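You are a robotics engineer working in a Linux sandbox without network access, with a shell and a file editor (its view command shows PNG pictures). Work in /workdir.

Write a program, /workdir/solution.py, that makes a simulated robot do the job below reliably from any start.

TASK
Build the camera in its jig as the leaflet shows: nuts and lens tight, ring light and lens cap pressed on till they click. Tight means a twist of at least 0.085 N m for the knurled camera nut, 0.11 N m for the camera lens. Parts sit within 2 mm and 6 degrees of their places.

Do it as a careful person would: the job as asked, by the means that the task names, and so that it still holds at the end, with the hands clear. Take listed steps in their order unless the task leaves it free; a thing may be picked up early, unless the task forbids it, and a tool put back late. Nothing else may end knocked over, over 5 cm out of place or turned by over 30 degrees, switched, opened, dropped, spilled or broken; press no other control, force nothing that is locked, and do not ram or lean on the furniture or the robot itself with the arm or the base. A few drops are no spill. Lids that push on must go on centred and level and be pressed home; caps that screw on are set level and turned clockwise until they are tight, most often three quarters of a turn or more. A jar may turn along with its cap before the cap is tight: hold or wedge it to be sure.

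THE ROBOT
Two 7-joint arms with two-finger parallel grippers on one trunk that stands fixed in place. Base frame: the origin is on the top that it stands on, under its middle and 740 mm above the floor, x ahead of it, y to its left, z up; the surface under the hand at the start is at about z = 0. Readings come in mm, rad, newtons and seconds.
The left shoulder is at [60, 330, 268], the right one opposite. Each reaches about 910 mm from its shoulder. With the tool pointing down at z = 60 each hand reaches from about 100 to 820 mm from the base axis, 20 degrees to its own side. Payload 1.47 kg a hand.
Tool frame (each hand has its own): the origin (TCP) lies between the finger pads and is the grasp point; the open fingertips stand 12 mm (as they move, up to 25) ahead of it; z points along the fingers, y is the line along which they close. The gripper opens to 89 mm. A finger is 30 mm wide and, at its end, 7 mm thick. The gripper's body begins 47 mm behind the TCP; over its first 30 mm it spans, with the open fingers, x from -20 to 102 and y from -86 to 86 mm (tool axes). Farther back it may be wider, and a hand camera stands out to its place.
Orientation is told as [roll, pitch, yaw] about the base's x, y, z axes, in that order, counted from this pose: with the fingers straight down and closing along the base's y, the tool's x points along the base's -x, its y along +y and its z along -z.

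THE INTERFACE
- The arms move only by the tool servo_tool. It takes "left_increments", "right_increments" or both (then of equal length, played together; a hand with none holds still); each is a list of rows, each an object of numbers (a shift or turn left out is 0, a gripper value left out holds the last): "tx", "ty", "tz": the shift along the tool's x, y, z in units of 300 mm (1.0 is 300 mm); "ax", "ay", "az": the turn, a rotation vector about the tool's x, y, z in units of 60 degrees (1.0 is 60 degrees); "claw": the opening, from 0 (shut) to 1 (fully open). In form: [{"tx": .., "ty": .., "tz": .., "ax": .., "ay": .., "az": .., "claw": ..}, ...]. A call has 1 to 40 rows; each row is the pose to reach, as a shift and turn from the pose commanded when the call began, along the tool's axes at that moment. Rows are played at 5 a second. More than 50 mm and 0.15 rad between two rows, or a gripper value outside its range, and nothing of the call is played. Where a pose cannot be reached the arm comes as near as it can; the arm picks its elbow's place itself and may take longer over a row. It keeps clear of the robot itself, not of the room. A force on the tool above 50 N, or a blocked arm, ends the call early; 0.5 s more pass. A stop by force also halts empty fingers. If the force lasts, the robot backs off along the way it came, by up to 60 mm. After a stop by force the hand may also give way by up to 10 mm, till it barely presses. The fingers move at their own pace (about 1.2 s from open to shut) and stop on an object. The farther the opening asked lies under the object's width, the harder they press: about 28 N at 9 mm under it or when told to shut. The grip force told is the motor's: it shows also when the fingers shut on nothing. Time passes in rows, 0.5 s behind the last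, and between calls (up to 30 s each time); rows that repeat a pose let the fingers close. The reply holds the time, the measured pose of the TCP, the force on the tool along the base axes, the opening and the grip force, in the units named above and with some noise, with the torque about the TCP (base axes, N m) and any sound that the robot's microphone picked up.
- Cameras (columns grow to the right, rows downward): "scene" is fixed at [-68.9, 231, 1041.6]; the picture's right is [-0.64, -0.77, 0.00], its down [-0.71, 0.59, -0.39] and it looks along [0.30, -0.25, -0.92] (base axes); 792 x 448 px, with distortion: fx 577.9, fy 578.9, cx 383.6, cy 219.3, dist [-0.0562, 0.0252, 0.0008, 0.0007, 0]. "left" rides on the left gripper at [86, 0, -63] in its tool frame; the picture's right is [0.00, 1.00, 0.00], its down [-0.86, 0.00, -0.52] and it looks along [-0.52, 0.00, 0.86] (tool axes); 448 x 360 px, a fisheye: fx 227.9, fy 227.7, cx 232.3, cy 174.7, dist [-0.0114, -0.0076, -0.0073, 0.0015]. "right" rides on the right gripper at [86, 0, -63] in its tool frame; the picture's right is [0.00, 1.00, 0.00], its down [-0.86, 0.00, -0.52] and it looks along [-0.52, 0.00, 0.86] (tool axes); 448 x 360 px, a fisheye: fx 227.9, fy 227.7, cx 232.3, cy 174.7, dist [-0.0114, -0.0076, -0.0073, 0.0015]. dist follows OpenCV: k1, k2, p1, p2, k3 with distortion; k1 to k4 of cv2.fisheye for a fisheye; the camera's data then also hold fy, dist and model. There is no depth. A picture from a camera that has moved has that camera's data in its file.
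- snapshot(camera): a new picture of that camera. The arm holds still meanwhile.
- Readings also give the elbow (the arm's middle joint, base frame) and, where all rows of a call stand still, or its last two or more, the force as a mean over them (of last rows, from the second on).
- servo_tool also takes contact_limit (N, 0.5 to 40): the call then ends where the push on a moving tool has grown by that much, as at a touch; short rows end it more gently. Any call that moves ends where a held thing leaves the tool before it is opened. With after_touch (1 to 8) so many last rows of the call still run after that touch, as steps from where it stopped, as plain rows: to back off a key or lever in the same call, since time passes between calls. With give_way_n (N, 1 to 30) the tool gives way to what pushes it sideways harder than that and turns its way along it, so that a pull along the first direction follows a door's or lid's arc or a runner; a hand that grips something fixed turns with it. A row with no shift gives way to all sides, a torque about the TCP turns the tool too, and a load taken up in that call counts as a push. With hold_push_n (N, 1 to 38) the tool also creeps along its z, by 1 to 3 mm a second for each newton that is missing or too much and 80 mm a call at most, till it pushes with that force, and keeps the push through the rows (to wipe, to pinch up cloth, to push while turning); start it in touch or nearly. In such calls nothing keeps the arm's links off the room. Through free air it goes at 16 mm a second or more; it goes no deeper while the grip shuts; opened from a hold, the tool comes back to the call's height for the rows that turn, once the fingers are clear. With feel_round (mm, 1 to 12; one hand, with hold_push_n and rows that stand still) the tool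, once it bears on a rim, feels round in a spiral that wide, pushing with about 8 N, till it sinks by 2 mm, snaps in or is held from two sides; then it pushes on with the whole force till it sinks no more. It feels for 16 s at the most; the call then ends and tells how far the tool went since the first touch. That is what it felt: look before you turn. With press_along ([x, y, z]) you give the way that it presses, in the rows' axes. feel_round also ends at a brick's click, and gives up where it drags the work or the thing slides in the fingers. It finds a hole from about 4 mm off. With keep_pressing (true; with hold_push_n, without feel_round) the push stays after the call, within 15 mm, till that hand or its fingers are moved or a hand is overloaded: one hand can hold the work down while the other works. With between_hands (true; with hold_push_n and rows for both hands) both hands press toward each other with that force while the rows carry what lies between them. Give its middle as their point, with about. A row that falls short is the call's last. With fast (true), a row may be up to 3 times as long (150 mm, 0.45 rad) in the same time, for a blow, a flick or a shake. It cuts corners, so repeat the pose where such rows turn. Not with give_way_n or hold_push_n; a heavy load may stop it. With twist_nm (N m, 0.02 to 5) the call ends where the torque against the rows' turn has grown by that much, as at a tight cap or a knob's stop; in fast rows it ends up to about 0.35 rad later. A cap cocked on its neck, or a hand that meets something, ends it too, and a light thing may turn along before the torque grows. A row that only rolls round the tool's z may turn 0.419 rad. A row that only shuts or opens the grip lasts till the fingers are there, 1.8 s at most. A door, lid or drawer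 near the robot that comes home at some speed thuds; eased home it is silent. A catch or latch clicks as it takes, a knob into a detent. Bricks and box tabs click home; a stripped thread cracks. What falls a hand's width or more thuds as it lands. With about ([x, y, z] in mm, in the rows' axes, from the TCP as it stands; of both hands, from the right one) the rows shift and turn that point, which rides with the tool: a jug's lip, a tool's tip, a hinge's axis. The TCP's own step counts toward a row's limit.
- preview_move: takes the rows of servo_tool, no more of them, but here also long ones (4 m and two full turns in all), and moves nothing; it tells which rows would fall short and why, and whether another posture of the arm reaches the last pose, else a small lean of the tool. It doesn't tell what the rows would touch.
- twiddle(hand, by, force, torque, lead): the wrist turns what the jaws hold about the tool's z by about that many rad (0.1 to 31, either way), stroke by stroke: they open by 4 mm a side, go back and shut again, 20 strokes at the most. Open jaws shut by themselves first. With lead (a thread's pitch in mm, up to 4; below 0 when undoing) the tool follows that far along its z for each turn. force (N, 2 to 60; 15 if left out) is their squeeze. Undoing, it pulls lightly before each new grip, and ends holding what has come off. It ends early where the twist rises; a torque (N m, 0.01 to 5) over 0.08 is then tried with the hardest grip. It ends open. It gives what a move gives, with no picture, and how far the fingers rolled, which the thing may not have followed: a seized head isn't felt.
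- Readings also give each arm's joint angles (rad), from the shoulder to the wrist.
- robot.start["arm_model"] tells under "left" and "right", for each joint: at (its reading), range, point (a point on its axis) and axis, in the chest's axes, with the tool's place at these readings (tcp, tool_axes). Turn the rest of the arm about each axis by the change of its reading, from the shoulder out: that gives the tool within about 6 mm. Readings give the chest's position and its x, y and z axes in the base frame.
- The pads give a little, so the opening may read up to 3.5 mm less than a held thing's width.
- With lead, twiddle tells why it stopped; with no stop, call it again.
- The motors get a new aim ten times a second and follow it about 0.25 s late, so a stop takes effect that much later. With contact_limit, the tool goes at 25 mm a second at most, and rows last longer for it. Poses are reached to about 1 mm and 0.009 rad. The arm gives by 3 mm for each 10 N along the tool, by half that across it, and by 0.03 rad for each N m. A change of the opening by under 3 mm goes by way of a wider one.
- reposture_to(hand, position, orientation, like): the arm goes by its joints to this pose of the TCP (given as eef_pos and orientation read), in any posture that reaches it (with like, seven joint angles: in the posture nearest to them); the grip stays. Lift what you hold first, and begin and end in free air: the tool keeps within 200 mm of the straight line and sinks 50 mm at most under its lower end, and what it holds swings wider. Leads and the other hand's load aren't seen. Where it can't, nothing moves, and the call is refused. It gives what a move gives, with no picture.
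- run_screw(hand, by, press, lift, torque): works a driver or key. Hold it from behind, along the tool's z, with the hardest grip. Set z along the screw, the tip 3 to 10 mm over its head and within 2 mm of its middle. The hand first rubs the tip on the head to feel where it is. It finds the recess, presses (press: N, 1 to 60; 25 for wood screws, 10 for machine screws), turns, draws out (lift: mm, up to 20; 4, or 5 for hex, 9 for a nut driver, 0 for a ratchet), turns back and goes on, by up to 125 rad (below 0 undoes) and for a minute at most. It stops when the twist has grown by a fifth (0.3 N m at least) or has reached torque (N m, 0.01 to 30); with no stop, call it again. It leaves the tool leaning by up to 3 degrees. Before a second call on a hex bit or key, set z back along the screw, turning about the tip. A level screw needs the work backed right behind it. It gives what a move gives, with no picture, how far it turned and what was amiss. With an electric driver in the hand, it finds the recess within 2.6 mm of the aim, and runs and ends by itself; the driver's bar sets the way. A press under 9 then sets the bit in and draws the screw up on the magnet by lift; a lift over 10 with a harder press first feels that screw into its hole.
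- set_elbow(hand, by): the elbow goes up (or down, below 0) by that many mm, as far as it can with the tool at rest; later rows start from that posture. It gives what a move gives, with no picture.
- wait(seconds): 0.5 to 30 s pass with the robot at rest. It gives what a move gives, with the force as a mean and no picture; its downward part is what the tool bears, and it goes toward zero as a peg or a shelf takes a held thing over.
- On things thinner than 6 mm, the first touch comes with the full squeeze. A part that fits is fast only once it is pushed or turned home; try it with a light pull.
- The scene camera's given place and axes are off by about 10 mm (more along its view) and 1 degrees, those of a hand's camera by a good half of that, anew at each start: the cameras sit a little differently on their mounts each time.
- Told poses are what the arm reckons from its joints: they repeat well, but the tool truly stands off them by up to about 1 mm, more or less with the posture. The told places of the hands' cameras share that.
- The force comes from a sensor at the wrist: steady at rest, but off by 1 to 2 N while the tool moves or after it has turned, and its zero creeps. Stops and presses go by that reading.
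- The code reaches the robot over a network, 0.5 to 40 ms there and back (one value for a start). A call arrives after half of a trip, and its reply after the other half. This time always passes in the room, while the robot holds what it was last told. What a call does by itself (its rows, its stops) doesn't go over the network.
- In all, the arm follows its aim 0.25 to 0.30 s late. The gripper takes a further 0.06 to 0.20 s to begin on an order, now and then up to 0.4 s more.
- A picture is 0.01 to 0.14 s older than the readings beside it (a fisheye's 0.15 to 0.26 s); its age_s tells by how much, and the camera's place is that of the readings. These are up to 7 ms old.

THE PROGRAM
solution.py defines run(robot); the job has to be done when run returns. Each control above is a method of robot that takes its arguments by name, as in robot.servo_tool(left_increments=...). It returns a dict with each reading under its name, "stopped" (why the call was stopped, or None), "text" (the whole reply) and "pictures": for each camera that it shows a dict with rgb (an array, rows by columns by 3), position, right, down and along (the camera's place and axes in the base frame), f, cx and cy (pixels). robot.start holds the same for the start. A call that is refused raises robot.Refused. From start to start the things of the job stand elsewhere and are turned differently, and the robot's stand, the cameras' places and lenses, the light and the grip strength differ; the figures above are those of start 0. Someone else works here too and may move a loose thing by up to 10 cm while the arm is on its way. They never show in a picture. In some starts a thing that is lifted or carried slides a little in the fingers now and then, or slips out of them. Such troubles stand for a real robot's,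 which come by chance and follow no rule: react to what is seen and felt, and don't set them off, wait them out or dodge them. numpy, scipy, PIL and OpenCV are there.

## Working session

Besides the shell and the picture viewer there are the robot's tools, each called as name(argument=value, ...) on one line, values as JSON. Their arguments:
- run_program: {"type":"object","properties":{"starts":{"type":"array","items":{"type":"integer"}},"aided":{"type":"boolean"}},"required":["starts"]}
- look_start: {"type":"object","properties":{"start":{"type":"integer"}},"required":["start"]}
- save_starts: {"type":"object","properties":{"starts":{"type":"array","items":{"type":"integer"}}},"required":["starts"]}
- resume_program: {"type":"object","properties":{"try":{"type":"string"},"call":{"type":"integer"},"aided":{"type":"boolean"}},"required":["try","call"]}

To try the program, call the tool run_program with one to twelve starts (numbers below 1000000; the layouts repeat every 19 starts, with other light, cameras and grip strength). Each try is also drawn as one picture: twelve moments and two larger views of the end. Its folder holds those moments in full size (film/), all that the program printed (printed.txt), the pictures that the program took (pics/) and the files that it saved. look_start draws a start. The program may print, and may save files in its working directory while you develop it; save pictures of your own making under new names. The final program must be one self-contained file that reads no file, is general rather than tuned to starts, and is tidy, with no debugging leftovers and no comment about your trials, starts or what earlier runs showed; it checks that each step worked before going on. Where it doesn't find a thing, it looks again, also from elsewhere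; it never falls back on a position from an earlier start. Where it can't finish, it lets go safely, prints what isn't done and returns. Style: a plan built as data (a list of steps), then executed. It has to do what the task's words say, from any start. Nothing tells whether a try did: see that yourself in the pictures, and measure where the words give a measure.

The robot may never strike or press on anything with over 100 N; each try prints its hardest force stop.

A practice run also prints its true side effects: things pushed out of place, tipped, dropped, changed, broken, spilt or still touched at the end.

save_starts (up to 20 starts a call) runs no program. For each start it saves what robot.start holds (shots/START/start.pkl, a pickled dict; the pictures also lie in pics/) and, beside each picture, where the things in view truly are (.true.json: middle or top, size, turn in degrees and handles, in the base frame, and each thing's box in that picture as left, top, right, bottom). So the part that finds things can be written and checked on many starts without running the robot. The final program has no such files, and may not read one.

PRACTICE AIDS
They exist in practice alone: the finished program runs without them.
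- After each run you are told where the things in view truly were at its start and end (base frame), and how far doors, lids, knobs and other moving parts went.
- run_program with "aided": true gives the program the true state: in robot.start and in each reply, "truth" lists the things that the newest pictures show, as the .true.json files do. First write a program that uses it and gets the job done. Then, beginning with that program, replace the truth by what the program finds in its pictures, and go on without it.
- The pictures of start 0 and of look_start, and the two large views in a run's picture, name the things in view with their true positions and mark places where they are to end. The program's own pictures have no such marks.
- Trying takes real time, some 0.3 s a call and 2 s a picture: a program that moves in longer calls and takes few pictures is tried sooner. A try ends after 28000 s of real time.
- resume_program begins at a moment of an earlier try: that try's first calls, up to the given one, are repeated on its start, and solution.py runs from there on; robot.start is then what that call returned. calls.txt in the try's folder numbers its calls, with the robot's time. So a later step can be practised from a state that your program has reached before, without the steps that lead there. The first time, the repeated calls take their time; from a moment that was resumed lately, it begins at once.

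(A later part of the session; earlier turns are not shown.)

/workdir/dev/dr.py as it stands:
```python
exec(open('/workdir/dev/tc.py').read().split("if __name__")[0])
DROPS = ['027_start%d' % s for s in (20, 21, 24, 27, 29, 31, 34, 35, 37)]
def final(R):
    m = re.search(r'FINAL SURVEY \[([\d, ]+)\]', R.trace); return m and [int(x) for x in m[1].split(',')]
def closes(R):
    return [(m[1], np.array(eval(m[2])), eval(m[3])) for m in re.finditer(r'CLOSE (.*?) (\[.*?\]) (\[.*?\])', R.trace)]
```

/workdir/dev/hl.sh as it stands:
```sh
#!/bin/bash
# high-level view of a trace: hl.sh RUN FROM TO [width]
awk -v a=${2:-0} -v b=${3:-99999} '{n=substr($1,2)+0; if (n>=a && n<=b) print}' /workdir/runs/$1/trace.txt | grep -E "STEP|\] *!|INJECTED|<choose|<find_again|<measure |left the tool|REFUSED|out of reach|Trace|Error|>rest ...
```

```bash
cd /workdir/dev; cat src/40_hand.py; cat trace.py inject.py inj2.py build.sh
```

```text
# ---------------------------------------------------------------- the arms

PARKED = (0.7, 320.0, 340.0)  # where an idle hand waits: bearing to its own side, distance, height
WRIST = 247.0  # how far the wrist lies behind the TCP
MOST_LEAN = 1.3  # of the tool off the vertical
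PARKED_JOINTS = [-0.7, -0.5, 0.0, 2.1, 0.0, 1.5, 0.0]


class Link:
    """The robot, with the newest readings that it gave and the clicks that it has heard."""

    def __init__(self, robot):
        self.robot, self.readings, self.clicks = robot, robot.start, 0

    def call(self, control, **arguments):
        try:
            reply = getattr(self.robot, control)(**arguments)
        except self.robot.Refused as refusal:
            raise Setback(f'{control} was refused: {refusal}') from refusal
        if 'left_eef_pos' in reply:
            self.readings = reply
        self.clicks += bool(re.search(r'heard:.*(snap|click)', reply['text']))
        return reply


class Hand:
    def __init__(self, link, side):
        self.link, self.side = link, side
        self.sign = 1 if side == 'left' else -1
        self.shoulder = np.array(link.readings['chest position']) + link.robot.start['arm_model'][side]['point'][0]
        self.aim = self.pose      # the pose last commanded, which rows count from
        self.mount = np.zeros(6)  # how its camera sits off the nominal place
        self.jig = None           # the jig's pose as this arm measures it
        self.load = None          # the thing that it holds, posed in the tool frame

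    def reading(self, name):
        return np.array(self.link.readings[f'{self.side}_{name}'], float)

    @property
    def pose(self):
        pose = frame(self.reading('eef_pos'))
        pose[:3, :3] = Rotation.from_euler('xyz', self.reading('orientation')).as_matrix()
        return pose @ DOWN

    @property
    def gap(self):
        return float(self.reading('finger_gap'))

    @property
    def wound_up(self):
        """Whether the elbow has swung far out to one side, which leaves the joints little range."""
        return abs(self.reading('joint angles')[2]) > 1.3

    def holds(self, load):
        return -4 < self.gap - load.grip.width < 2 and self.reading('grasp_force') > 5

    def look(self):
        picture = self.link.call('snapshot', camera=self.side)['pictures'][self.side]
        return View(picture, self.pose, self.gap, self.mount)

    def polar(self, pose):
        """A pose as the joints see it: bearing and distance from the shoulder, height, wrist winding, lean."""
        level = pose @ DOWN
        yaw = heading(level)
        x, y, _ = pose[:3, 3] - self.shoulder
        bearing = math.atan2(y, x)
        return np.array([bearing, math.hypot(x, y), pose[2, 3], (yaw - bearing) % (2 * math.pi),
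                         *turn_of(level @ spin(-yaw))[:2]])

    def from_polar(self, bearing, distance, height, winding=math.pi, tilt_x=0.0, tilt_y=0.0):
        place = self.shoulder[:2] + distance * np.array([math.cos(bearing), math.sin(bearing)])
        return frame((*place, height), (tilt_x, tilt_y, 0)) @ spin(bearing + winding) @ DOWN

    def over(self, place, gap):
        """The pose with the wrist unwound and the fingertips, set to this gap, at the place."""
        bearing, distance, height = self.polar(frame(place))[:3]
        return self.from_polar(bearing, distance, height + fingertip(gap))

    def strain(self, pose):
        """How awkward a pose is for the arm; infinite where it is plainly out of reach."""
        if lean(pose @ DOWN) > MOST_LEAN:
            return math.inf
        wrist = apply(pose, -WRIST * Z)
        near = min(norm((wrist - self.shoulder * [1, side, 1])[:2]) for side in (1, -1))
        far, winding = norm(wrist - self.shoulder), abs(self.polar(pose)[3] - math.pi)
        if near < 185 or far > 700 or norm(wrist[:2]) < 90 or winding > 2.6:
            return math.inf
        cramp = max(0, 260 - near) / 60 + max(0, 180 - norm(wrist[:2])) / 60 + max(0, far - 450) / 400
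        return lean(pose @ DOWN) + (winding / 2.4) ** 3 + cramp

    def arc(self, start, end):
        """Poses on a sweep round the shoulder that keeps the wrist within its range."""
        first, last = self.polar(start), self.polar(end)
        change = last - first
        length = norm(change[:3] * [max(first[1], last[1]), 1, 1])
        turn = abs(change[0] + change[3]) + norm(change[4:])
        count = max(1, math.ceil(max(length / 32, turn / 0.135)))
        return [self.from_polar(*(first + change * k / count)) for k in range(1, count + 1)]

    def route(self, start, end, relief, load):
        """Up, round the shoulder and down again; on a long way high enough for a part in an unknown place."""
        room, floor = (25, 62) if norm((end - start)[:2, 3]) > 70 else (8, 0)
        way = [start] + self.arc(start, end)
        needed = np.array([pose[2, 3] + relief.headroom(pose, load, room, floor) for pose in way])
        apart = np.abs(np.subtract.outer(*[np.arange(len(way))] * 2))
        ramps = (needed - 20 * np.maximum(apart - 2, 0)).max(1)
        heights = np.minimum(np.maximum.accumulate(ramps), np.maximum.accumulate(ramps[::-1])[::-1])
        way = [shift(z=max(0, height - pose[2, 3])) @ pose for height, pose in zip(heights, way)]
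        return between(start, way[0], 22, 0.13) + way + [way[-1]] + between(way[-1], end, 22, 0.13)

    def rows(self, poses, gap=None):
        rows = []
        for pose in poses:
            step = inv(self.aim) @ pose
            values = [*(step[:3, 3] / 300), *(turn_of(step) / math.radians(60))]
            row = dict(zip(('tx', 'ty', 'tz', 'ax', 'ay', 'az'), map(float, values)))
            if gap is not None:
                row['claw'] = float(np.clip(gap / OPEN, 0, 1))
            rows.append(row)
        return {f'{self.side}_increments': rows}

    def reaches(self, *ways):
        """Whether the arm can go along these lists of poses, one after the other."""
        stride = math.ceil(sum(map(len, ways)) / (40 - len(ways)))
        poses = [pose for way in ways for pose in way[::-stride][::-1]]
        try:
            return 'fall short' not in self.link.call('preview_move', **self.rows(poses))['text']
        except Setback:
            return False

    def play(self, poses, gap=None, **options):
        """Goes through the poses; gives why it was stopped, if it was."""
        for first in range(0, len(poses), 40):
            batch = poses[first:first + 40]
            reply = self.link.call('servo_tool', **self.rows(batch, gap), **options)
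            short = 'out of reach' in reply['text']
            self.aim = self.pose if short or reply['stopped'] or 'hold_push_n' in options else batch[-1]
            if short:
                raise Setback(f'the {self.side} arm fell short')
            if reply['stopped']:
                return reply['stopped']
        return None

    def follow(self, poses, gap=None):
        """Goes through the poses in free air."""
        stopped = self.play([*poses, poses[-1]], gap)
        error = inv(self.aim) @ self.pose
        if norm(error[:3, 3]) > 2.5 or norm(turn_of(error)) > 0.02:
            self.aim = self.pose
        if stopped:
            raise Setback(f'the {self.side} arm was stopped: {stopped}')

    def move(self, pose, step=22.0):
        self.follow(between(self.aim, pose, step, 0.13))

    def rise(self, height, step=15.0):
        self.move(shift(z=height) @ self.aim, step)

    def escape(self, height):
        """Goes up; slantwise, away from the shoulder, where the arm would be in its own way."""
        outward = (self.aim[:3, 3] - self.shoulder) * [1, 1, 0]
        for slant in (0.0, 0.2, 0.5, 1.0):
            way = between(self.aim, frame(height * (Z + slant * outward / norm(outward))) @ self.aim, 15, 0.13)
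            if self.reaches(way):
                return self.follow(way)

    def settle(self, pose, within=0.3):
        """Goes to the pose and nudges the tool till it reads so, the play in the joints notwithstanding."""
        self.move(pose, 8)
        for gain in (0.9, 0.6, 0.4, 0.3, 0.3):
            move, turn = (pose - self.pose)[:3, 3], turn_of(pose @ inv(self.pose))
            if norm(move * [1, 1, 0.4]) < within and norm(turn) < 0.006:
                break
            aim = frame(turn=gain * turn) @ self.aim
            aim[:3, 3] = self.aim[:3, 3] + gain * move
            self.move(aim)

    def lower(self, height, limit, step, slant=Z):
        """Goes straight down to this height, or till it is resisted twice at the same spot."""
        end, stops = frame((height - self.aim[2, 3]) * slant) @ self.aim, [math.inf]
        while len(stops) < 7:
            if not self.play([*between(self.aim, end, step, 0.1), end], contact_limit=limit):
                break
            stops.append(self.pose[2, 3])
            if stops[-1] > stops[-2] - 0.7 or stops[-1] < height + 2:
                break
            self.rise(1.5)

    def push(self, force, **options):
        """Presses straight down with this force."""
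        down = (self.aim[:3, :3].T @ -Z).tolist()
        self.play([self.aim] * 10, hold_push_n=force, press_along=down, **options)

    def set_gap(self, gap):
        self.play([self.aim] * 3, gap)

    def twiddle(self, angle, pitch, torque):
        """Screws on what lies between the fingers; gives how far they turned and whether the twist stopped them."""
        text = self.link.call('twiddle', hand=self.side, by=angle, force=18, torque=torque, lead=pitch)['text']
        self.aim = self.pose
        rolled = re.search(r'rolled: *(-?[\d.]+)', text)
        return float(rolled[1]) if rolled else 0.0, 'twist at the wrist rose' in text

    def park(self, relief):
        """Takes the empty hand to its own side, high up, with the elbow up and the wrist unwound."""
        pose = self.from_polar(self.sign * PARKED[0], *PARKED[1:])
        if relief and norm((pose - self.aim)[:3, 3]) > 5:
            self.follow(self.route(self.aim, pose, relief, None))
        if norm((pose - self.aim)[:3, 3]) > 5 or np.abs(self.reading('joint angles')[[2, 4, 6]]).max() > 0.3:
            self.rise(max(0, PARKED[2] - self.aim[2, 3]), 25)
            reply = self.link.call('reposture_to', hand=self.side, position=pose[:3, 3].tolist(),
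                                   orientation=[0.0, 0.0, heading(pose @ DOWN)], like=PARKED_JOINTS)
            self.aim = self.pose
            if reply['stopped']:
                raise Setback(f'the {self.side} arm was stopped: {reply["stopped"]}')




# ---- dev tracing (never part of the final program)
import pickle, time, functools, traceback, sys, io
np.set_printoptions(precision=2, suppress=True, linewidth=220)
_T = open('trace.txt', 'w'); _S = dict(n=0, link=None, depth=0); LOG = []; STATES = {}
def p6(T): return np.r_[T[:3, 3], np.degrees(turn_of(T))]
def tr(*a):
    t = _S['link'].readings['t'] if _S['link'] else 0
    print(f'[{_S["n"]} {t:.0f}s]' + ' ' * _S['depth'], *a, file=_T, flush=True)
def extra(rep): return ' | '.join(l for l in rep['text'].split('\n') if l and not l.startswith(('t:', 'left_', 'right_', 'chest ', 'left joints', 'right joints')))[:400]
TRUTH = {}
_call = Link.call
def call(self, control, **a):
    _S['link'] = self
    try:
        rep = _call(self, control, **a)
    except Setback as e:
        tr('REFUSED', control, str(e)[:300]); raise
    _S['n'] += control != 'preview_move' or PREVIEW_COUNTS
    side = a.get('hand') or a.get('camera') or ('left' if 'left_increments' in a else 'right')
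    if rep.get('truth'):
        things = rep['truth']['things'] if isinstance(rep['truth'], dict) else rep['truth']
        TRUTH['last'] = things
    if control == 'snapshot': return rep
    opts = {k: v for k, v in a.items() if not k.endswith('increments') and k not in ('hand', 'press_along', 'like')}
    n = len(a.get(side + '_increments', []))
    if control == 'preview_move':
        tr('.preview', side[0], n, rep['text'][:260].replace('\n', ' | ')); return rep
    r = self.readings
    tr('.' + control[:5], side[0], n, opts or '', np.array(r[side + '_eef_pos']), np.array(r[side + '_orientation']), 'F', np.array(r[side + '_force']), 'gap', r[side + '_finger_gap'], r[side + '_grasp_force'], extra(rep))
    return rep
PREVIEW_COUNTS = True
Link.call = call
_look = Hand.look
def look(self):
    v = _look(self); v.n = _S['n']
    LOG.append(dict(n=v.n, side=self.side, centre=v.centre, focal=v.focal, warp=v.warp, tool=v.tool, gap=v.gap, mount=v.mount, truth=TRUTH.get('last'),
                    load=self.load and (self.load.part.name, self.load.pose)))
    return v
Hand.look = look
def show(x):
    if isinstance(x, np.ndarray): return str(p6(x)) if x.shape == (4, 4) else str(x) if x.size < 10 else f'arr{x.shape}'
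    if isinstance(x, Thing): return f'{x.part.name}@{p6(x.pose)} lean{math.degrees(lean(x.pose)):.0f}' + truth_of(x)
    if isinstance(x, Part): return x.name
    if isinstance(x, Hand): return x.side
    if isinstance(x, View): return f'v{getattr(x, "n", "?")}'
    if isinstance(x, Step): return f'<{x.part.name}{x.at}>'
    if isinstance(x, Solid): return 's'
    if isinstance(x, Move): return f'Move({x.cost:.1f} {x.hand.side} w{x.grip.width} grasp{p6(x.grasp @ DOWN)} toollean{math.degrees(lean(x.source @ x.grasp @ DOWN)):.0f}/{math.degrees(lean(x.goal @ x.grasp @ DOWN)):.0f} goal{p6(x.goal)} lean{math.degrees(lean(x.goal)):.0f})'
    if isinstance(x, (list, tuple)): return '(' + ' '.join(show(e) for e in x) + ')' if len(x) < 6 else f'#{len(x)}'
    if isinstance(x, float): return f'{x:.2f}'
    return '' if isinstance(x, (Builder, Bench, Relief)) else str(x)
def traced(f, name, enter=True):
    @functools.wraps(f)
    def g(*a, **k):
        if enter: tr('>' + name, *[show(x) for x in a])
        _S['depth'] += 1; t0 = time.process_time()
        try: r = f(*a, **k)
        except Setback as e:
            _S['depth'] -= 1; tr('!' + name, e); raise
        _S['depth'] -= 1; dt = time.process_time() - t0
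        if r is not None or not enter: tr('<' + name, show(r), f'{dt:.0f}s' if dt > 1 else '')
        return r
    return g
for _n in [n for n, f in vars(Builder).items() if callable(f) and n not in ('__init__', 'travel', 'make_way', 'distrust', 'carry_out', 'feasible', 'persist')]:
    setattr(Builder, _n, traced(getattr(Builder, _n), _n))
for _n in ('find_jig', 'calibrate'): globals()[_n] = traced(globals()[_n], _n, False)
_locate = locate
def locate(views, part, place, *a, **k):
    r = _locate(views, part, place, *a, **k)
    if r[1] > .42: tr('locate', show(views), part.name, place, a[1:], 'to', p6(r[0]), 'match %.2f' % r[1])
    return r
TRUE_NAMES = {'shell':'camera shell','power board':'power board','sensor board':'sensor board','ring light':'ring light','lens cap':'lens cap','lens':'camera lens','infrared filter':'infrared filter','nut':'knurled camera nut','front plate':'front plate','spacer':'board spacer'}
def truth_of(thing):
    T = [t for t in TRUTH.get('last') or [] if t['name'] == TRUE_NAMES.get(thing.part.name)]
    t = min(T, key=lambda t: norm(t['centre'] - thing.middle), default=None)
    return '' if not t else ' true%s/%s err%s' % (t['centre'], t.get('tilt'), (thing.middle - t['centre']).round())
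_align = align
def align(views, solids, pose, doubt, *a, **k):
    r = _align(views, solids, pose, doubt, *a, **k)
    if sys._getframe(1).f_code.co_name not in ('fit', 'sweep'):
        tr('align', show(views), 'from', p6(pose), 'to', p6(r[0]), 'd', (r[0] - pose)[:3, 3], 'match %.2f' % r[1])
    return r
_refine = refine
def refine(views, part, pose, *a, **k):
    r = _refine(views, part, pose, *a, **k)
    if 'measure' in (sys._getframe(1).f_code.co_name, sys._getframe(2).f_code.co_name): tr('refine', show(views), part.name, 'from', p6(pose), 'to', p6(r[0]), 'match %.2f' % r[1])
    return r
_chart = Bench.chart
def chart(self, views, parts):
    _chart(self, views, parts)
    tr('chart', [getattr(v, 'n', 0) for v in views], 'clutter', len(self.clutter))
    for t in self.loose: tr('   ', show(t), 'mid', t.middle)
Bench.chart = chart
PARTS = {p.name: p for p in globals().values() if isinstance(p, Part)}
def state_of(b):
    return dict(n=_S['n'], hands=[dict(aim=h.aim, mount=h.mount, jig=h.jig, shoulder=h.shoulder, load=h.load and (h.load.part.name, h.load.pose)) for h in b.hands], jig=b.bench.jig.pose,
                solids=[tuple(s) for s in b.bench.jig.part.solids], loose=[(t.part.name, t.pose.copy()) for t in b.bench.loose], clutter=b.bench.clutter, waiting=[p.name for p in b.waiting], readings={k: v for k, v in b.link.readings.items() if k not in ('pictures', 'truth')})
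def dump(): pickle.dump(dict(views=LOG, states=STATES), open('log.pkl', 'wb'))
_carry = Builder.carry_out
def carry_out(self, step):
    k = next(i for i, s in enumerate(PLAN) if s is step)
    STATES[k] = state_of(self); dump(); tr('=' * 20, 'STEP', k, show(step))
    return _carry(self, step)
Builder.carry_out = carry_out
_run = run
def run(robot):
    t0 = time.time()
    try: _run(robot)
    except Exception: print(traceback.format_exc()[-900:]); tr(traceback.format_exc())
    finally: tr('real', round(time.time() - t0), 'cpu', round(time.process_time())); dump()


# ---- dev: lets the load go at a chosen distance along the carry
INJ = dict(left=None)
RNG = None
_play = Hand.play
def play(self, poses, gap=None, **options):
    if INJ['left'] is None or not self.load or options or gap is not None: return _play(self, poses, gap, **options)
    steps = np.cumsum([norm((b - a)[:3, 3]) for a, b in zip([self.aim] + list(poses), poses)])
    if steps[-1] < INJ['left']:
        INJ['left'] -= steps[-1]; return _play(self, poses, gap)
    i = int(np.searchsorted(steps, INJ['left'])); INJ['left'] = None
    if i > 30: _play(self, poses[:i - 20]); poses, i = poses[i - 20:], 20
    batch = list(poses[:i + 2]); batch += [batch[-1]] * 3
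    rows = self.rows(batch)
    for row in rows[self.side + '_increments'][i:]: row['claw'] = min(1, (self.load.grip.width + 14) / OPEN)
    self.link.call('servo_tool', **rows); self.aim = self.pose
    tr('INJECTED', self.load.part.name, p6(poses[i] @ self.load.pose))
    _play(self, [shift(z=10) @ self.aim] * 2); self.set_gap(4)
    return 'injected drop'
Hand.play = play
def carry_length(b, move):
    hand = move.hand; pose = move.goal @ move.grasp
    hover = shift(z=b.relief.headroom(pose, hand.load, 9)) @ pose
    aside = frame(15 * Z - 50 * hover[:3, 0] * [1, 1, 0]) @ hover
    way = hand.route(hand.aim, aside, b.relief, hand.load) + [hover]
    return sum(norm((q - p)[:3, 3]) for p, q in zip(way, way[1:]))


# ---- dev: one injected drop per step, with the real recovery
_insert = Builder.insert; DONE = set()
def insert(self, step, move):
    global RNG
    if RNG is None: RNG = np.random.default_rng(int(self.link.robot.start['pictures']['scene']['rgb'].sum()) % 1000003 + 1)
    if id(step) not in DONE:
        DONE.add(id(step)); INJ['left'] = RNG.uniform(0, carry_length(self, move) - 5)
    try: return _insert(self, step, move)
    finally: INJ['left'] = None
Builder.insert = insert
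#!/bin/bash
# usage: build.sh [extra files...]  -> /workdir/solution.py
cd /workdir/dev; cat src/*.py "$@" > /workdir/solution.py
```

```bash
cd /workdir/dev; cat pk.py; python3 pk.py 028 board 2>&1 | cut -c1-220 | awk 'NR<=70'; ls /workdir/runs | tail -14; cat lg.py tpl.py
```

```text
# table of pick-up attempts: pk.py BATCH [part filter]
import re, glob, sys, numpy as np
for f in sorted(glob.glob(f'/workdir/runs/{sys.argv[1]}_*/trace.txt')):
    L = open(f).read().split('\n'); inj = False; out = []
    for i, l in enumerate(L):
        if 'STEP' in l: inj = False
        if 'INJECTED' in l or 'left the tool' in l: inj = True
        if '>pick_up' in l and inj and re.search(sys.argv[2] if len(sys.argv) > 2 else '', l):
            m = re.search(r'Move\(([\d.]+) (\w)\w+ w([\d.]+) grasp\[([^\]]*)\] toollean(\d+)/(\d+) .*?lean(\d+)\) (\w+) ?\w*@\[([^\]]*)\] lean(\d+)(?: true\[([^\]]*)\]/(\w+) err\[([^\]]*)\])?', l)
            S = []; res = 'ok'
            for x in L[i + 1:]:
                if '!pick_up' in x: res = 'FAIL ' + x.split('the ')[1][8:15]; break
                if re.search(r'\] *>', x): break
                s = re.search(r'\.servo \w \d+ +(\{.*?\})? *\[([^\]]*)\] \[[^\]]*\] F \[([^\]]*)\] gap ([\d.]+) ([\d.]+)', x)
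                if s: S.append((float(s[2].split()[2]), float(s[3].split()[2]), float(s[4]), float(s[5])))
            k = next((j for j, s in enumerate(S) if s[3] > 8), len(S) - 1); g = np.array(m[4].split(), float); p = np.array(m[9].split(), float)
            nxt = next((x for x in L[i + 1:] if re.search(r'\] *!|>let_go', x)), '')
            out.append(f"  {l.split()[0][1:]} {m[8][:3]} z{p[2]:.1f} lean{m[10]}/{m[12]} tool{m[5]} g{g[:3].round(0)} | before z{S[k-1][0]:.1f} F{S[k-1][1]:.0f} | after z{S[k][0]:.1f} F{S[k][1]:.0f} gap{S[k][2]:.1f} | {res} {'' if res != 'ok' else nxt.split(']')[-1].strip()[-28:]}")
    print(f.split('/')[-2]); print('\n'.join(out))
028_start38
  119 pow z20.9 lean17/17 tool17 g[ 0.  0. 21.] | before z41.5 F2 | after z42.5 F7 gap48.0 | ok >let_go  left
  310 sen z17.5 lean10/10 tool13 g[ 0.  0. 21.] | before z39.4 F9 | after z42.9 F13 gap42.0 | FAIL did not 
  372 sen z18.8 lean11/10 tool0 g[ 0.  0. 21.] | before z39.8 F7 | after z43.4 F15 gap42.0 | FAIL did not 
  434 sen z17.7 lean10/10 tool11 g[ 0.  0. 21.] | before z39.5 F12 | after z43.3 F19 gap42.0 | FAIL did not 
  495 sen z17.9 lean10/10 tool12 g[ 0.  0. 23.] | before z41.2 F-0 | after z43.4 F3 gap42.0 | FAIL did not 
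  554 sen z18.4 lean11/10 tool0 g[ 0.  0. 21.] | before z39.3 F4 | after z42.9 F9 gap42.0 | FAIL did not 
  616 sen z19.1 lean8/10 tool11 g[ 0.  0. 23.] | before z42.4 F0 | after z44.0 F7 gap42.0 | FAIL did not 
  674 sen z17.4 lean11/10 tool11 g[ 0.  0. 23.] | before z40.0 F0 | after z43.3 F7 gap42.0 | FAIL did not 
  739 sen z18.5 lean9/10 tool11 g[ 0.  9. 21.] | before z37.7 F3 | after z41.4 F9 gap42.0 | FAIL did not 
  809 sen z17.6 lean10/10 tool11 g[ 0.  9. 21.] | before z37.6 F7 | after z41.2 F11 gap42.0 | FAIL did not 
028_start39
  120 pow z0.5 lean0/0 tool0 g[ 0.  0. 21.] | before z21.7 F3 | after z25.8 F15 gap37.8 | FAIL did not 
  196 pow z-0.3 lean0/0 tool0 g[ 0.  0. 21.] | before z20.9 F16 | after z25.5 F2 gap37.8 | FAIL did not 
  257 pow z0.7 lean0/0 tool0 g[ 0.  0. 21.] | before z21.9 F4 | after z23.3 F-0 gap56.6 | FAIL m was s 
  313 pow z-1.3 lean0/0 tool0 g[-27.   0.  21.] | before z20.8 F22 | after z20.5 F26 gap59.7 | FAIL  was st 
  348 pow z-0.4 lean0/0 tool0 g[ 0.  0. 21.] | before z21.6 F4 | after z25.5 F15 gap37.8 | FAIL did not 
  404 pow z0.4 lean0/0 tool0 g[ 0.  0. 21.] | before z21.5 F0 | after z25.5 F10 gap37.8 | FAIL did not 
  466 pow z-0.5 lean0/0 tool0 g[ 0.  0. 21.] | before z21.4 F9 | after z25.7 F25 gap37.8 | FAIL did not 
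  524 pow z0.9 lean0/0 tool0 g[ 0.  0. 21.] | before z21.4 F4 | after z25.5 F14 gap37.8 | FAIL did not 
  588 pow z-0.6 lean0/0 tool0 g[ 0.  0. 21.] | before z21.2 F12 | after z25.6 F26 gap37.8 | FAIL did not 
028_start40
  117 pow z12.3 lean16/16 tool16 g[ 0.  0. 18.] | before z30.4 F1 | after z31.5 F5 gap47.9 | ok >let_go  left
  395 sen z16.2 lean0/0 tool0 g[ 0.  0. 21.] | before z37.6 F5 | after z41.1 F11 gap42.0 | FAIL did not 
  458 sen z17.1 lean0/0 tool0 g[ 0.  0. 21.] | before z37.9 F0 | after z41.4 F14 gap42.0 | FAIL did not 
  522 sen z16.1 lean0/0 tool0 g[ 0.  0. 21.] | before z37.7 F11 | after z41.1 F21 gap42.0 | FAIL did not 
  585 sen z15.7 lean0/0 tool0 g[ 0.  0. 21.] | before z37.5 F5 | after z41.2 F13 gap42.0 | FAIL did not 
  647 sen z16.1 lean0/0 tool0 g[ 0.  0. 21.] | before z37.6 F5 | after z41.2 F8 gap42.0 | FAIL did not 
  706 sen z16.8 lean0/0 tool0 g[ 0.  0. 21.] | before z37.8 F3 | after z41.3 F11 gap42.0 | FAIL did not 
  769 sen z16.3 lean0/0 tool0 g[ 0.  0. 21.] | before z37.9 F3 | after z41.3 F14 gap42.0 | FAIL did not 
  827 sen z15.8 lean0/0 tool0 g[ 0.  0. 21.] | before z37.6 F4 | after z41.4 F11 gap42.0 | FAIL did not 
  889 sen z16.0 lean0/0 tool0 g[ 0.  0. 21.] | before z37.4 F4 | after z41.2 F9 gap42.0 | FAIL did not 
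028_start41
  120 pow z-0.8 lean0/0 tool0 g[ 0.  5. 23.] | before z22.2 F0 | after z25.3 F8 gap38.1 | FAIL did not 
  182 pow z0.5 lean0/0 tool0 g[ 0.  5. 21.] | before z21.8 F3 | after z25.9 F14 gap38.1 | FAIL did not 
  240 pow z-0.0 lean0/0 tool0 g[ 0.  5. 21.] | before z21.1 F6 | after z25.4 F17 gap38.1 | FAIL did not 
  303 pow z-0.2 lean0/0 tool0 g[ 0. 17. 21.] | before z21.4 F10 | after z26.3 F21 gap25.2 | FAIL did not 
  368 pow z0.5 lean0/0 tool0 g[ 0.  5. 21.] | before z21.9 F2 | after z26.0 F12 gap38.1 | FAIL did not 
  427 pow z0.2 lean0/0 tool0 g[ 0.  5. 21.] | before z22.0 F10 | after z25.9 F22 gap38.1 | FAIL did not 
  492 pow z0.2 lean0/0 tool0 g[ 0.  5. 21.] | before z22.0 F4 | after z26.2 F13 gap38.1 | FAIL did not 
  556 pow z-1.0 lean0/0 tool0 g[ 0. 17. 21.] | before z20.8 F16 | after z26.0 F24 gap25.2 | FAIL did not 
  619 pow z-0.6 lean0/0 tool0 g[-17.   0.  21.] | before z20.8 F9 | after z25.9 F19 gap12.9 | FAIL did not 
028_start42
  157 pow z21.4 lean0/0 tool0 g[ 0.  0. 21.] | before z42.7 F3 | after z43.7 F4 gap43.9 | FAIL did not 
  215 pow z19.9 lean3/4 tool0 g[ 0.  0. 18.] | before z38.3 F1 | after z42.7 F7 gap32.4 | FAIL did not 
  275 pow z20.6 lean4/4 tool0 g[ 0.  0. 21.] | before z66.3 F0 | after z44.2 F3 gap56.0 | FAIL met som 
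  330 pow z21.1 lean3/4 tool0 g[ 0.  0. 18.] | before z39.8 F0 | after z39.7 F2 gap48.0 | ok >let_go  left
  589 sen z11.3 lean11/11 tool10 g[ 0.  0. 21.] | before z32.4 F0 | after z36.1 F8 gap42.0 | FAIL did not 
  647 sen z11.3 lean11/11 tool10 g[ 0.  0. 21.] | before z31.9 F0 | after z33.0 F4 gap48.0 | ok pose is now the measured one
  716 sen z11.8 lean6/20 tool18 g[ 0.  0. 18.] | before z29.9 F-0 | after z29.9 F0 gap48.0 | ok or board slid in the fingers
028_start43
  117 pow z11.5 lean180/180 tool10 g[ -3.   0. -19.] | before z30.2 F-0 | after z31.5 F5 gap48.0 | ok >let_go  right
  154 pow z11.1 lean180/180 tool10 g[ -0.  -3. -19.] | before z30.4 F0 | after z30.5 F0 gap48.0 | ok >let_go  right
  189 pow z12.3 lean180/180 tool10 g[  3.   0. -19.] | before z30.9 F0 | after z31.0 F0 gap48.0 | ok >let_go  left
  219 pow z12.0 lean180/180 tool10 g[  3.   0. -19.] | before z31.0 F0 | after z31.1 F0 gap48.0 | ok >let_go  left
  293 pow z12.6 lean180/180 tool10 g[ -0.  -3. -19.] | before z31.5 F0 | after z31.6 F0 gap48.0 | ok >let_go  left
  324 pow z11.4 lean180/180 tool70 g[ -0. -23. -17.] | before z28.7 F0 | after z28.7 F0 gap48.0 | ok >let_go  left
  355 pow z0.1 lean0/0 tool0 g[ 0.  0. 21.] | before z21.4 F4 | after z26.1 F18 gap13.2 | FAIL did not 
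  413 pow z-0.1 lean0/0 tool0 g[ 0.  0. 21.] | before z21.3 F4 | after z26.4 F19 gap13.2 | FAIL did not 
  473 pow z0.1 lean0/0 tool0 g[ 0.  0. 21.] | before z21.6 F4 | after z25.4 F16 gap37.9 | FAIL did not 
  534 pow z0.6 lean0/0 tool0 g[ 0.  0. 21.] | before z21.6 F2 | after z26.4 F14 gap13.2 | FAIL did not 
  592 pow z-0.1 lean0/0 tool0 g[ 0.  0. 21.] | before z21.2 F4 | after z25.5 F14 gap37.9 | FAIL did not 
  652 pow z0.3 lean0/0 tool0 g[ 0.  0. 21.] | before z21.4 F4 | after z26.2 F24 gap13.2 | FAIL did not 
  712 pow z0.1 lean0/0 tool0 g[ 0.  0. 21.] | before z21.5 F3 | after z25.6 F14 gap37.9 | FAIL did not 
  772 pow z0.6 lean0/0 tool0 g[ 0.  0. 21.] | before z21.5 F4 | after z26.3 F16 gap13.2 | FAIL did not 
028_start44
  120 pow z14.2 lean21/21 tool20 g[ 0.  0. 18.] | before z31.2 F0 | after z32.2 F3 gap48.1 | ok >let_go  left
028_start45
  116 pow z15.0 lean0/0 tool0 g[ 0.  0. 18.] | before z32.8 F0 | after z32.9 F0 gap47.9 | ok >let_go  left
  409 sen z18.1 lean10/10 tool10 g[-0. -5. 21.] | before z38.5 F8 | after z41.6 F13 gap42.0 | FAIL did not 
027_start35
027_start37
028_start38
028_start39
028_start40
028_start41
028_start42
028_start43
028_start44
028_start45
028_start46
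028_start47
028_start48
028_start49
exec(open('/workdir/dev/off.py').read())
PARTS = {p.name: p for p in list(globals().values()) if isinstance(p, Part)}
TRUE = {'shell':'camera shell','power board':'power board','sensor board':'sensor board','ring light':'ring light','lens cap':'lens cap','lens':'camera lens','infrared filter':'infrared filter','nut':'knurled camera nut','front plate':'front plate','spacer':'board spacer'}
class Run:
    def __init__(self, name):
        self.name = name; self.log = pickle.load(open(f'/workdir/runs/{name}/log.pkl', 'rb'))
        self.info = {d['n']: d for d in self.log['views']}; self.files = dict(zip(self.info, sorted((f for f in glob.glob(f'/workdir/runs/{name}/pics/*.png') if '/000_' not in f), key=lambda f: int(f.split('/')[-1].split('_')[0])))); self.trace = open(f'/workdir/runs/{name}/trace.txt').read()
    def rgb(self, n): return cv2.imread(self.files[n])[:, :, ::-1].copy()
    def mount(self, side): return [h['mount'] for h in self.log['states'][min(self.log['states'])]['hands']][side == 'right']
    def view(self, n):
        d = self.info[n]; v = as_view(dict(d, rgb=self.rgb(n), mount=self.mount(d['side']))); v.n = n; return v
    def truth(self, n, name, near):
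        T = [t for t in self.info[n]['truth'] or [] if t['name'] == TRUE.get(name, name)]
        return min(T, key=lambda t: norm(np.array(t['centre']) - near)) if T else None
# planner on the drop experiment's end states, each dropped part alone with the furniture
exec(open('/workdir/dev/tp.py').read().split("if __name__")[0])
for name in sys.argv[1:]:
    name, *n0 = name.split(':'); R, ns, st, T, b = end_builder(name)
    L, b.bench.clutter = pickle.load(open(f'/workdir/dev/end_{name}.pkl', 'rb')); furniture = [Thing(PARTS[n], p) for n, p in L if not PARTS[n].grips]
    b.bench.clutter = b.bench.clutter[np.abs(b.bench.clutter[:, 1] - b.bench.jig.pose[1, 3]) > 380]
    for nm, c, cs in closes(R):
        part = next(p for p in PARTS.values() if TRUE.get(p.name) == nm)
        if n0 and cs[0] != int(n0[0]) or part.name not in st['waiting']: continue
        V = [R.view(n) for n in cs]; t = R.truth(cs[0], part.name, c); c = np.array(t['centre'])
        pose, m = max([locate(V, part, c * [1, 1, 0], (), (max(0, c[2] - part.size - 6), c[2]), tb) for tb in (False, True)[:1 + (t['tilt'] > 15)]], key=lambda f: f[1])
        th = Thing(part, pose); b.bench.loose = furniture + [th]; b.relief = Relief(b.bench)
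        print(f'{name}:{cs[0]}', part.name, (th.middle - b.bench.jig.pose[:3, 3]).round(), err(th, [t])[0], 'air %.1f' % (th.pose - Relief(b.bench, th).grounded(th))[2, 3], describe(b, th), flush=True)
```

```bash
cd /workdir/dev; cat tp.py off.py ed.py; ./hl.sh 028_start42 640 800 200 | head -90
```

```text
# offline: close find + plan on the drop experiment's end states; the other things are put on the chart from the truth-checked chart
exec(open('/workdir/dev/dr.py').read())
class FakeRobot:
    class Refused(Exception): pass
    def __init__(self): self.start = pickle.load(open('/workdir/shots/0/start.pkl', 'rb'))
def err(th, T):
    t = min([t for t in T if t['name'] == TRUE[th.part.name]], key=lambda t: norm(t['centre'] - th.middle), default=None)
    if not t: return 'no truth', None
    e = th.middle - t['centre']; bad = norm(e) > 4 or tilt_error(th, t) > 9
    return ('BAD ' + str(e.round()) if bad else '') + f" {math.degrees(lean(th.pose)):.0f}/{t['tilt']}", t
def describe(b, th):
    step = next(s for s in PLAN if s.part is th.part); t0 = time.process_time()
    m, direct = b.choose(th, step); dt = f'{time.process_time() - t0:.0f}s'
    return 'NONE ' + dt if m is None else f"{'seat' if direct else 'rest%.0f' % math.degrees(lean(m.goal))} c{m.cost:.1f} g{th.part.grips.index(m.grip)} {dt}"
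def end_builder(name):
    R = Run('027_start' + name); ns = final(R); k = max(R.log['states']); st = R.log['states'][k]; T = true_things(R, ns)
    b = Builder(FakeRobot()); b.feasible = lambda *a: True; b.bench = bench_of(st)
    b.bench.built = [Thing(s.part, b.bench.jig.pose @ shift(*s.at, s.seat)) for s in PLAN[:k]]
    return R, ns, st, T, b
if __name__ == '__main__':
  for name in sys.argv[1:]:
    R, ns, st, T, b = end_builder(name); t0 = time.process_time()
    waiting = [PARTS[p] for p in st['waiting']]; b.bench.chart([R.view(n) for n in ns], waiting)
    out = []
    for th in [t for t in b.bench.loose if t.part.grips]:
        waiting.remove(th.part); e, t = err(th, T)
        if 'BAD' in e: out.append(th.part.name + ' ' + e)
    print('==', name, f'{time.process_time() - t0:.0f}s', 'missing', [p.name for p in waiting], out, flush=True)
    for nm, c, cs in closes(R):
        part = next(p for p in PARTS.values() if TRUE.get(p.name) == nm)
        if part.name not in st['waiting']: continue
        V = [R.view(n) for n in cs]; t0 = time.process_time()
        olds = sorted([t for t in b.bench.loose if t.part is part and ('BAD' in err(t, T)[0] or norm(t.middle - c) < 25)], key=lambda t: norm(t.middle - c))
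        if olds: b.bench.loose.remove(olds[0])
        th = b.bench.find(V, Overhead(V, b.bench.robot), part, c + [18, -15, 60])
        if not th: print('  ', part.name, 'NOT FOUND', c - b.bench.jig.pose[:3, 3], cs); continue
        others = b.bench.screens(th); th.pose, m = either_way_up(V, part, *refine(V, part, th.pose, 5, others), others)
        print('  ', part.name, err(th, T)[0], 'm%.2f' % m, f'{time.process_time() - t0:.0f}s', cs[0], flush=True)
    pickle.dump(([(t.part.name, t.pose) for t in b.bench.loose], b.bench.clutter), open(f'/workdir/dev/end_{name}.pkl', 'wb'))
import pickle, json, time, sys, glob
import numpy as np
exec(''.join(open(f).read() for f in sorted(glob.glob('/workdir/dev/src/*.py'))))
from util import save, tile, up
np.set_printoptions(precision=2, suppress=True, linewidth=200)
def p6(T): return np.r_[T[:3, 3], np.degrees(turn_of(T))]
def as_view(d):
    v = View(dict(rgb=d['rgb'], cx=d['centre'][0], cy=d['centre'][1], f=d['focal'][0], fy=d['focal'][1], dist=d['warp'][3::-1]), d['tool'], d['gap'], d['mount'])
    v.info = d
    return v
def views(run, tag=None, side=None):
    return [as_view(d) for d in pickle.load(open(f'/workdir/runs/{run}/log.pkl', 'rb')) if (tag is None or d['tag'].startswith(tag)) and (side is None or d.get('side') == side)]
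def truths(start):
    out = {}
    for f in glob.glob(f'/workdir/shots/{start % 19}/pics/*.true.json'):
        for t in json.load(open(f))['things']: out[t['name'], tuple(t['centre'])] = t
    return list(out.values())
def draw(v, things, s=2):
    im = up(v.image.clip(0, 255).astype(np.uint8), s)
    for solids, pose in things:
        for p in shown_edges(v, solids, pose)[2]: im[int(np.clip((p[1] + .5) * s, 0, im.shape[0] - 1)), int(np.clip((p[0] + .5) * s, 0, im.shape[1] - 1))] = (255, 0, 255)
    return im
def mosaic(V, z=5, res=1.5):
    x, y = np.meshgrid(np.arange(700, -100, -res), np.arange(650, -650, -res), indexing='ij')
    P = np.stack([x, y, 0 * x + z], -1); L = []
    for v in V:
        im = v.sample(v.project(P)); seen = v.sees(P[::4, ::4].reshape(-1, 3)).reshape(P[::4, ::4].shape[:2])
        seen = cv2.resize(seen.astype(np.uint8), P.shape[1::-1]) > 0
        d = norm(P - v.eye, axis=-1); d[~seen] = 1e9; L.append((im, d))
    k = np.argmin([d for _, d in L], 0)
    return np.take_along_axis(np.array([im for im, _ in L]), k[None, ..., None], 0)[0].clip(0, 255).astype(np.uint8), sum((d < 520).astype(int) for _, d in L)
def sub(f, a, b):
    p = '/workdir/dev/src/' + f.split('/')[-1]; s = open(p).read(); assert s.count(a) == 1, (f, s.count(a), a); open(p, 'w').write(s.replace(a, b))
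[641 1146s] <choose (Move(4.1 left w48 grasp[ 0 0 20.7 0 0 180 ] toollean10/0 goal[354.9 -19.7 52.6 0 0 0.3] lean0) True) 
[647 1153s] <measure (sensor board@[410.4 114.5 11.3 10.4 -0.8 0.9 ] lean11 true[410.0, 114.0, 14.0]/11 err[0 0 0.] True) 1s
[658 1168s] align d[-0.3 -0.3 0.0] match 0.7
[658 1168s] align d[ 0.4 0.1 -0.0] match 0.4
[674 1189s] .servo l 9 [324.7 -19.8 110.9] [ 0.0 0.0 -3.1] F [-2.7 -2.6 0.5] gap 0.0 16.4 stopped in row 7 (left hand): the held thing left the tool; the commanded pose is now the measured one
[688 1205s] <find_again sensor board@[ 318.3 -110.0 12.7 -120.8 120.3 13.0] lean168 true[318.0, -110.0, 11.0]/20 err[ 0 1. -1.] 4s
[690 1223s] <choose (Move(3.4 right w48 grasp[ -3.4 0 -18.8 0 -170 0 ] toollean2/10 goal[ 355. -235. 11.1 -173.8 -46.5 0 ] lean180) False) 7s
[695 1231s] <find_again sensor board@[ 318.0 -107.9 11.0 8.1 -0.9 -0.3] lean8 true[318.0, -110.0, 11.0]/20 err[0 2. 3.] 85s
[695 1231s] <measure (sensor board@[ 318.0 -107.9 11.0 -1.5 -12.7 179.1] lean8 true[318.0, -110.0, 11.0]/20 err[0 2. 3.] False) 86s
[697 1266s] <choose (Move(3.7 right w48 grasp[ 0 0 18.2 0 0 -90 ] toollean8/0 goal[ 354.9 -19.7 52.6 0 0 -179.6] lean0) True) 1s
[702 1276s] <find_again sensor board@[ 317.9 -109.0 8.1 -112.3 113.3 25.2] lean154 true[318.0, -110.0, 11.0]/20 err[0 2. -6.] 110s
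[702 1276s] <measure (sensor board@[ 317.9 -109.0 8.1 -112.3 113.3 25.2] lean154 true[318.0, -110.0, 11.0]/20 err[0 2. -6.] False) 111s
[704 1311s] <choose (Move(4.2 right w48 grasp[ 0 0 -19.1 0 180 0 ] toollean26/0 goal[ 355. -235. 11.1 -173.8 -46.5 0 ] lean180) False) 11s
[709 1330s] <find_again sensor board@[ 318.0 -109.2 9.8 17.5 -1.2 -0.2] lean18 true[318.0, -110.0, 11.0]/20 err[0 0 2.] 121s
[709 1330s] <measure (sensor board@[ 318.0 -109.2 9.8 -1.9 -27.4 177.6] lean18 true[318.0, -110.0, 11.0]/20 err[0 0 2.] False) 123s
[710 1330s] <choose (Move(4.9 right w48 grasp[ 0 0 18.2 0 0 -90 ] toollean18/0 goal[ 354.9 -19.7 52.6 0 0 -179.6] lean0) True) 1s
[715 1365s] <find_again sensor board@[ 317.7 -108.7 11.8 5.6 -0.3 0.0] lean6 true[318.0, -110.0, 11.0]/20 err[0 1. 4.] 142s
[716 1365s] <measure (sensor board@[ 317.7 -108.7 11.8 0.5 8.8 -179.7 ] lean6 true[318.0, -110.0, 11.0]/20 err[0 1. 4.] True) 145s
[728 1411s] align d[0.1 0.5 0.0] match 0.3
[728 1411s] !check_load the sensor board slid in the fingers
[728 1411s] >rest_load right
[736 1423s] !rest_load no free place for the sensor board was in reach
[740 1427s] >survey 3.1
[782 1475s] <choose (None False) 6s
[795 1523s] !find_again the sensor board is not where it was last seen
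[795 1523s] >survey 3.1
```

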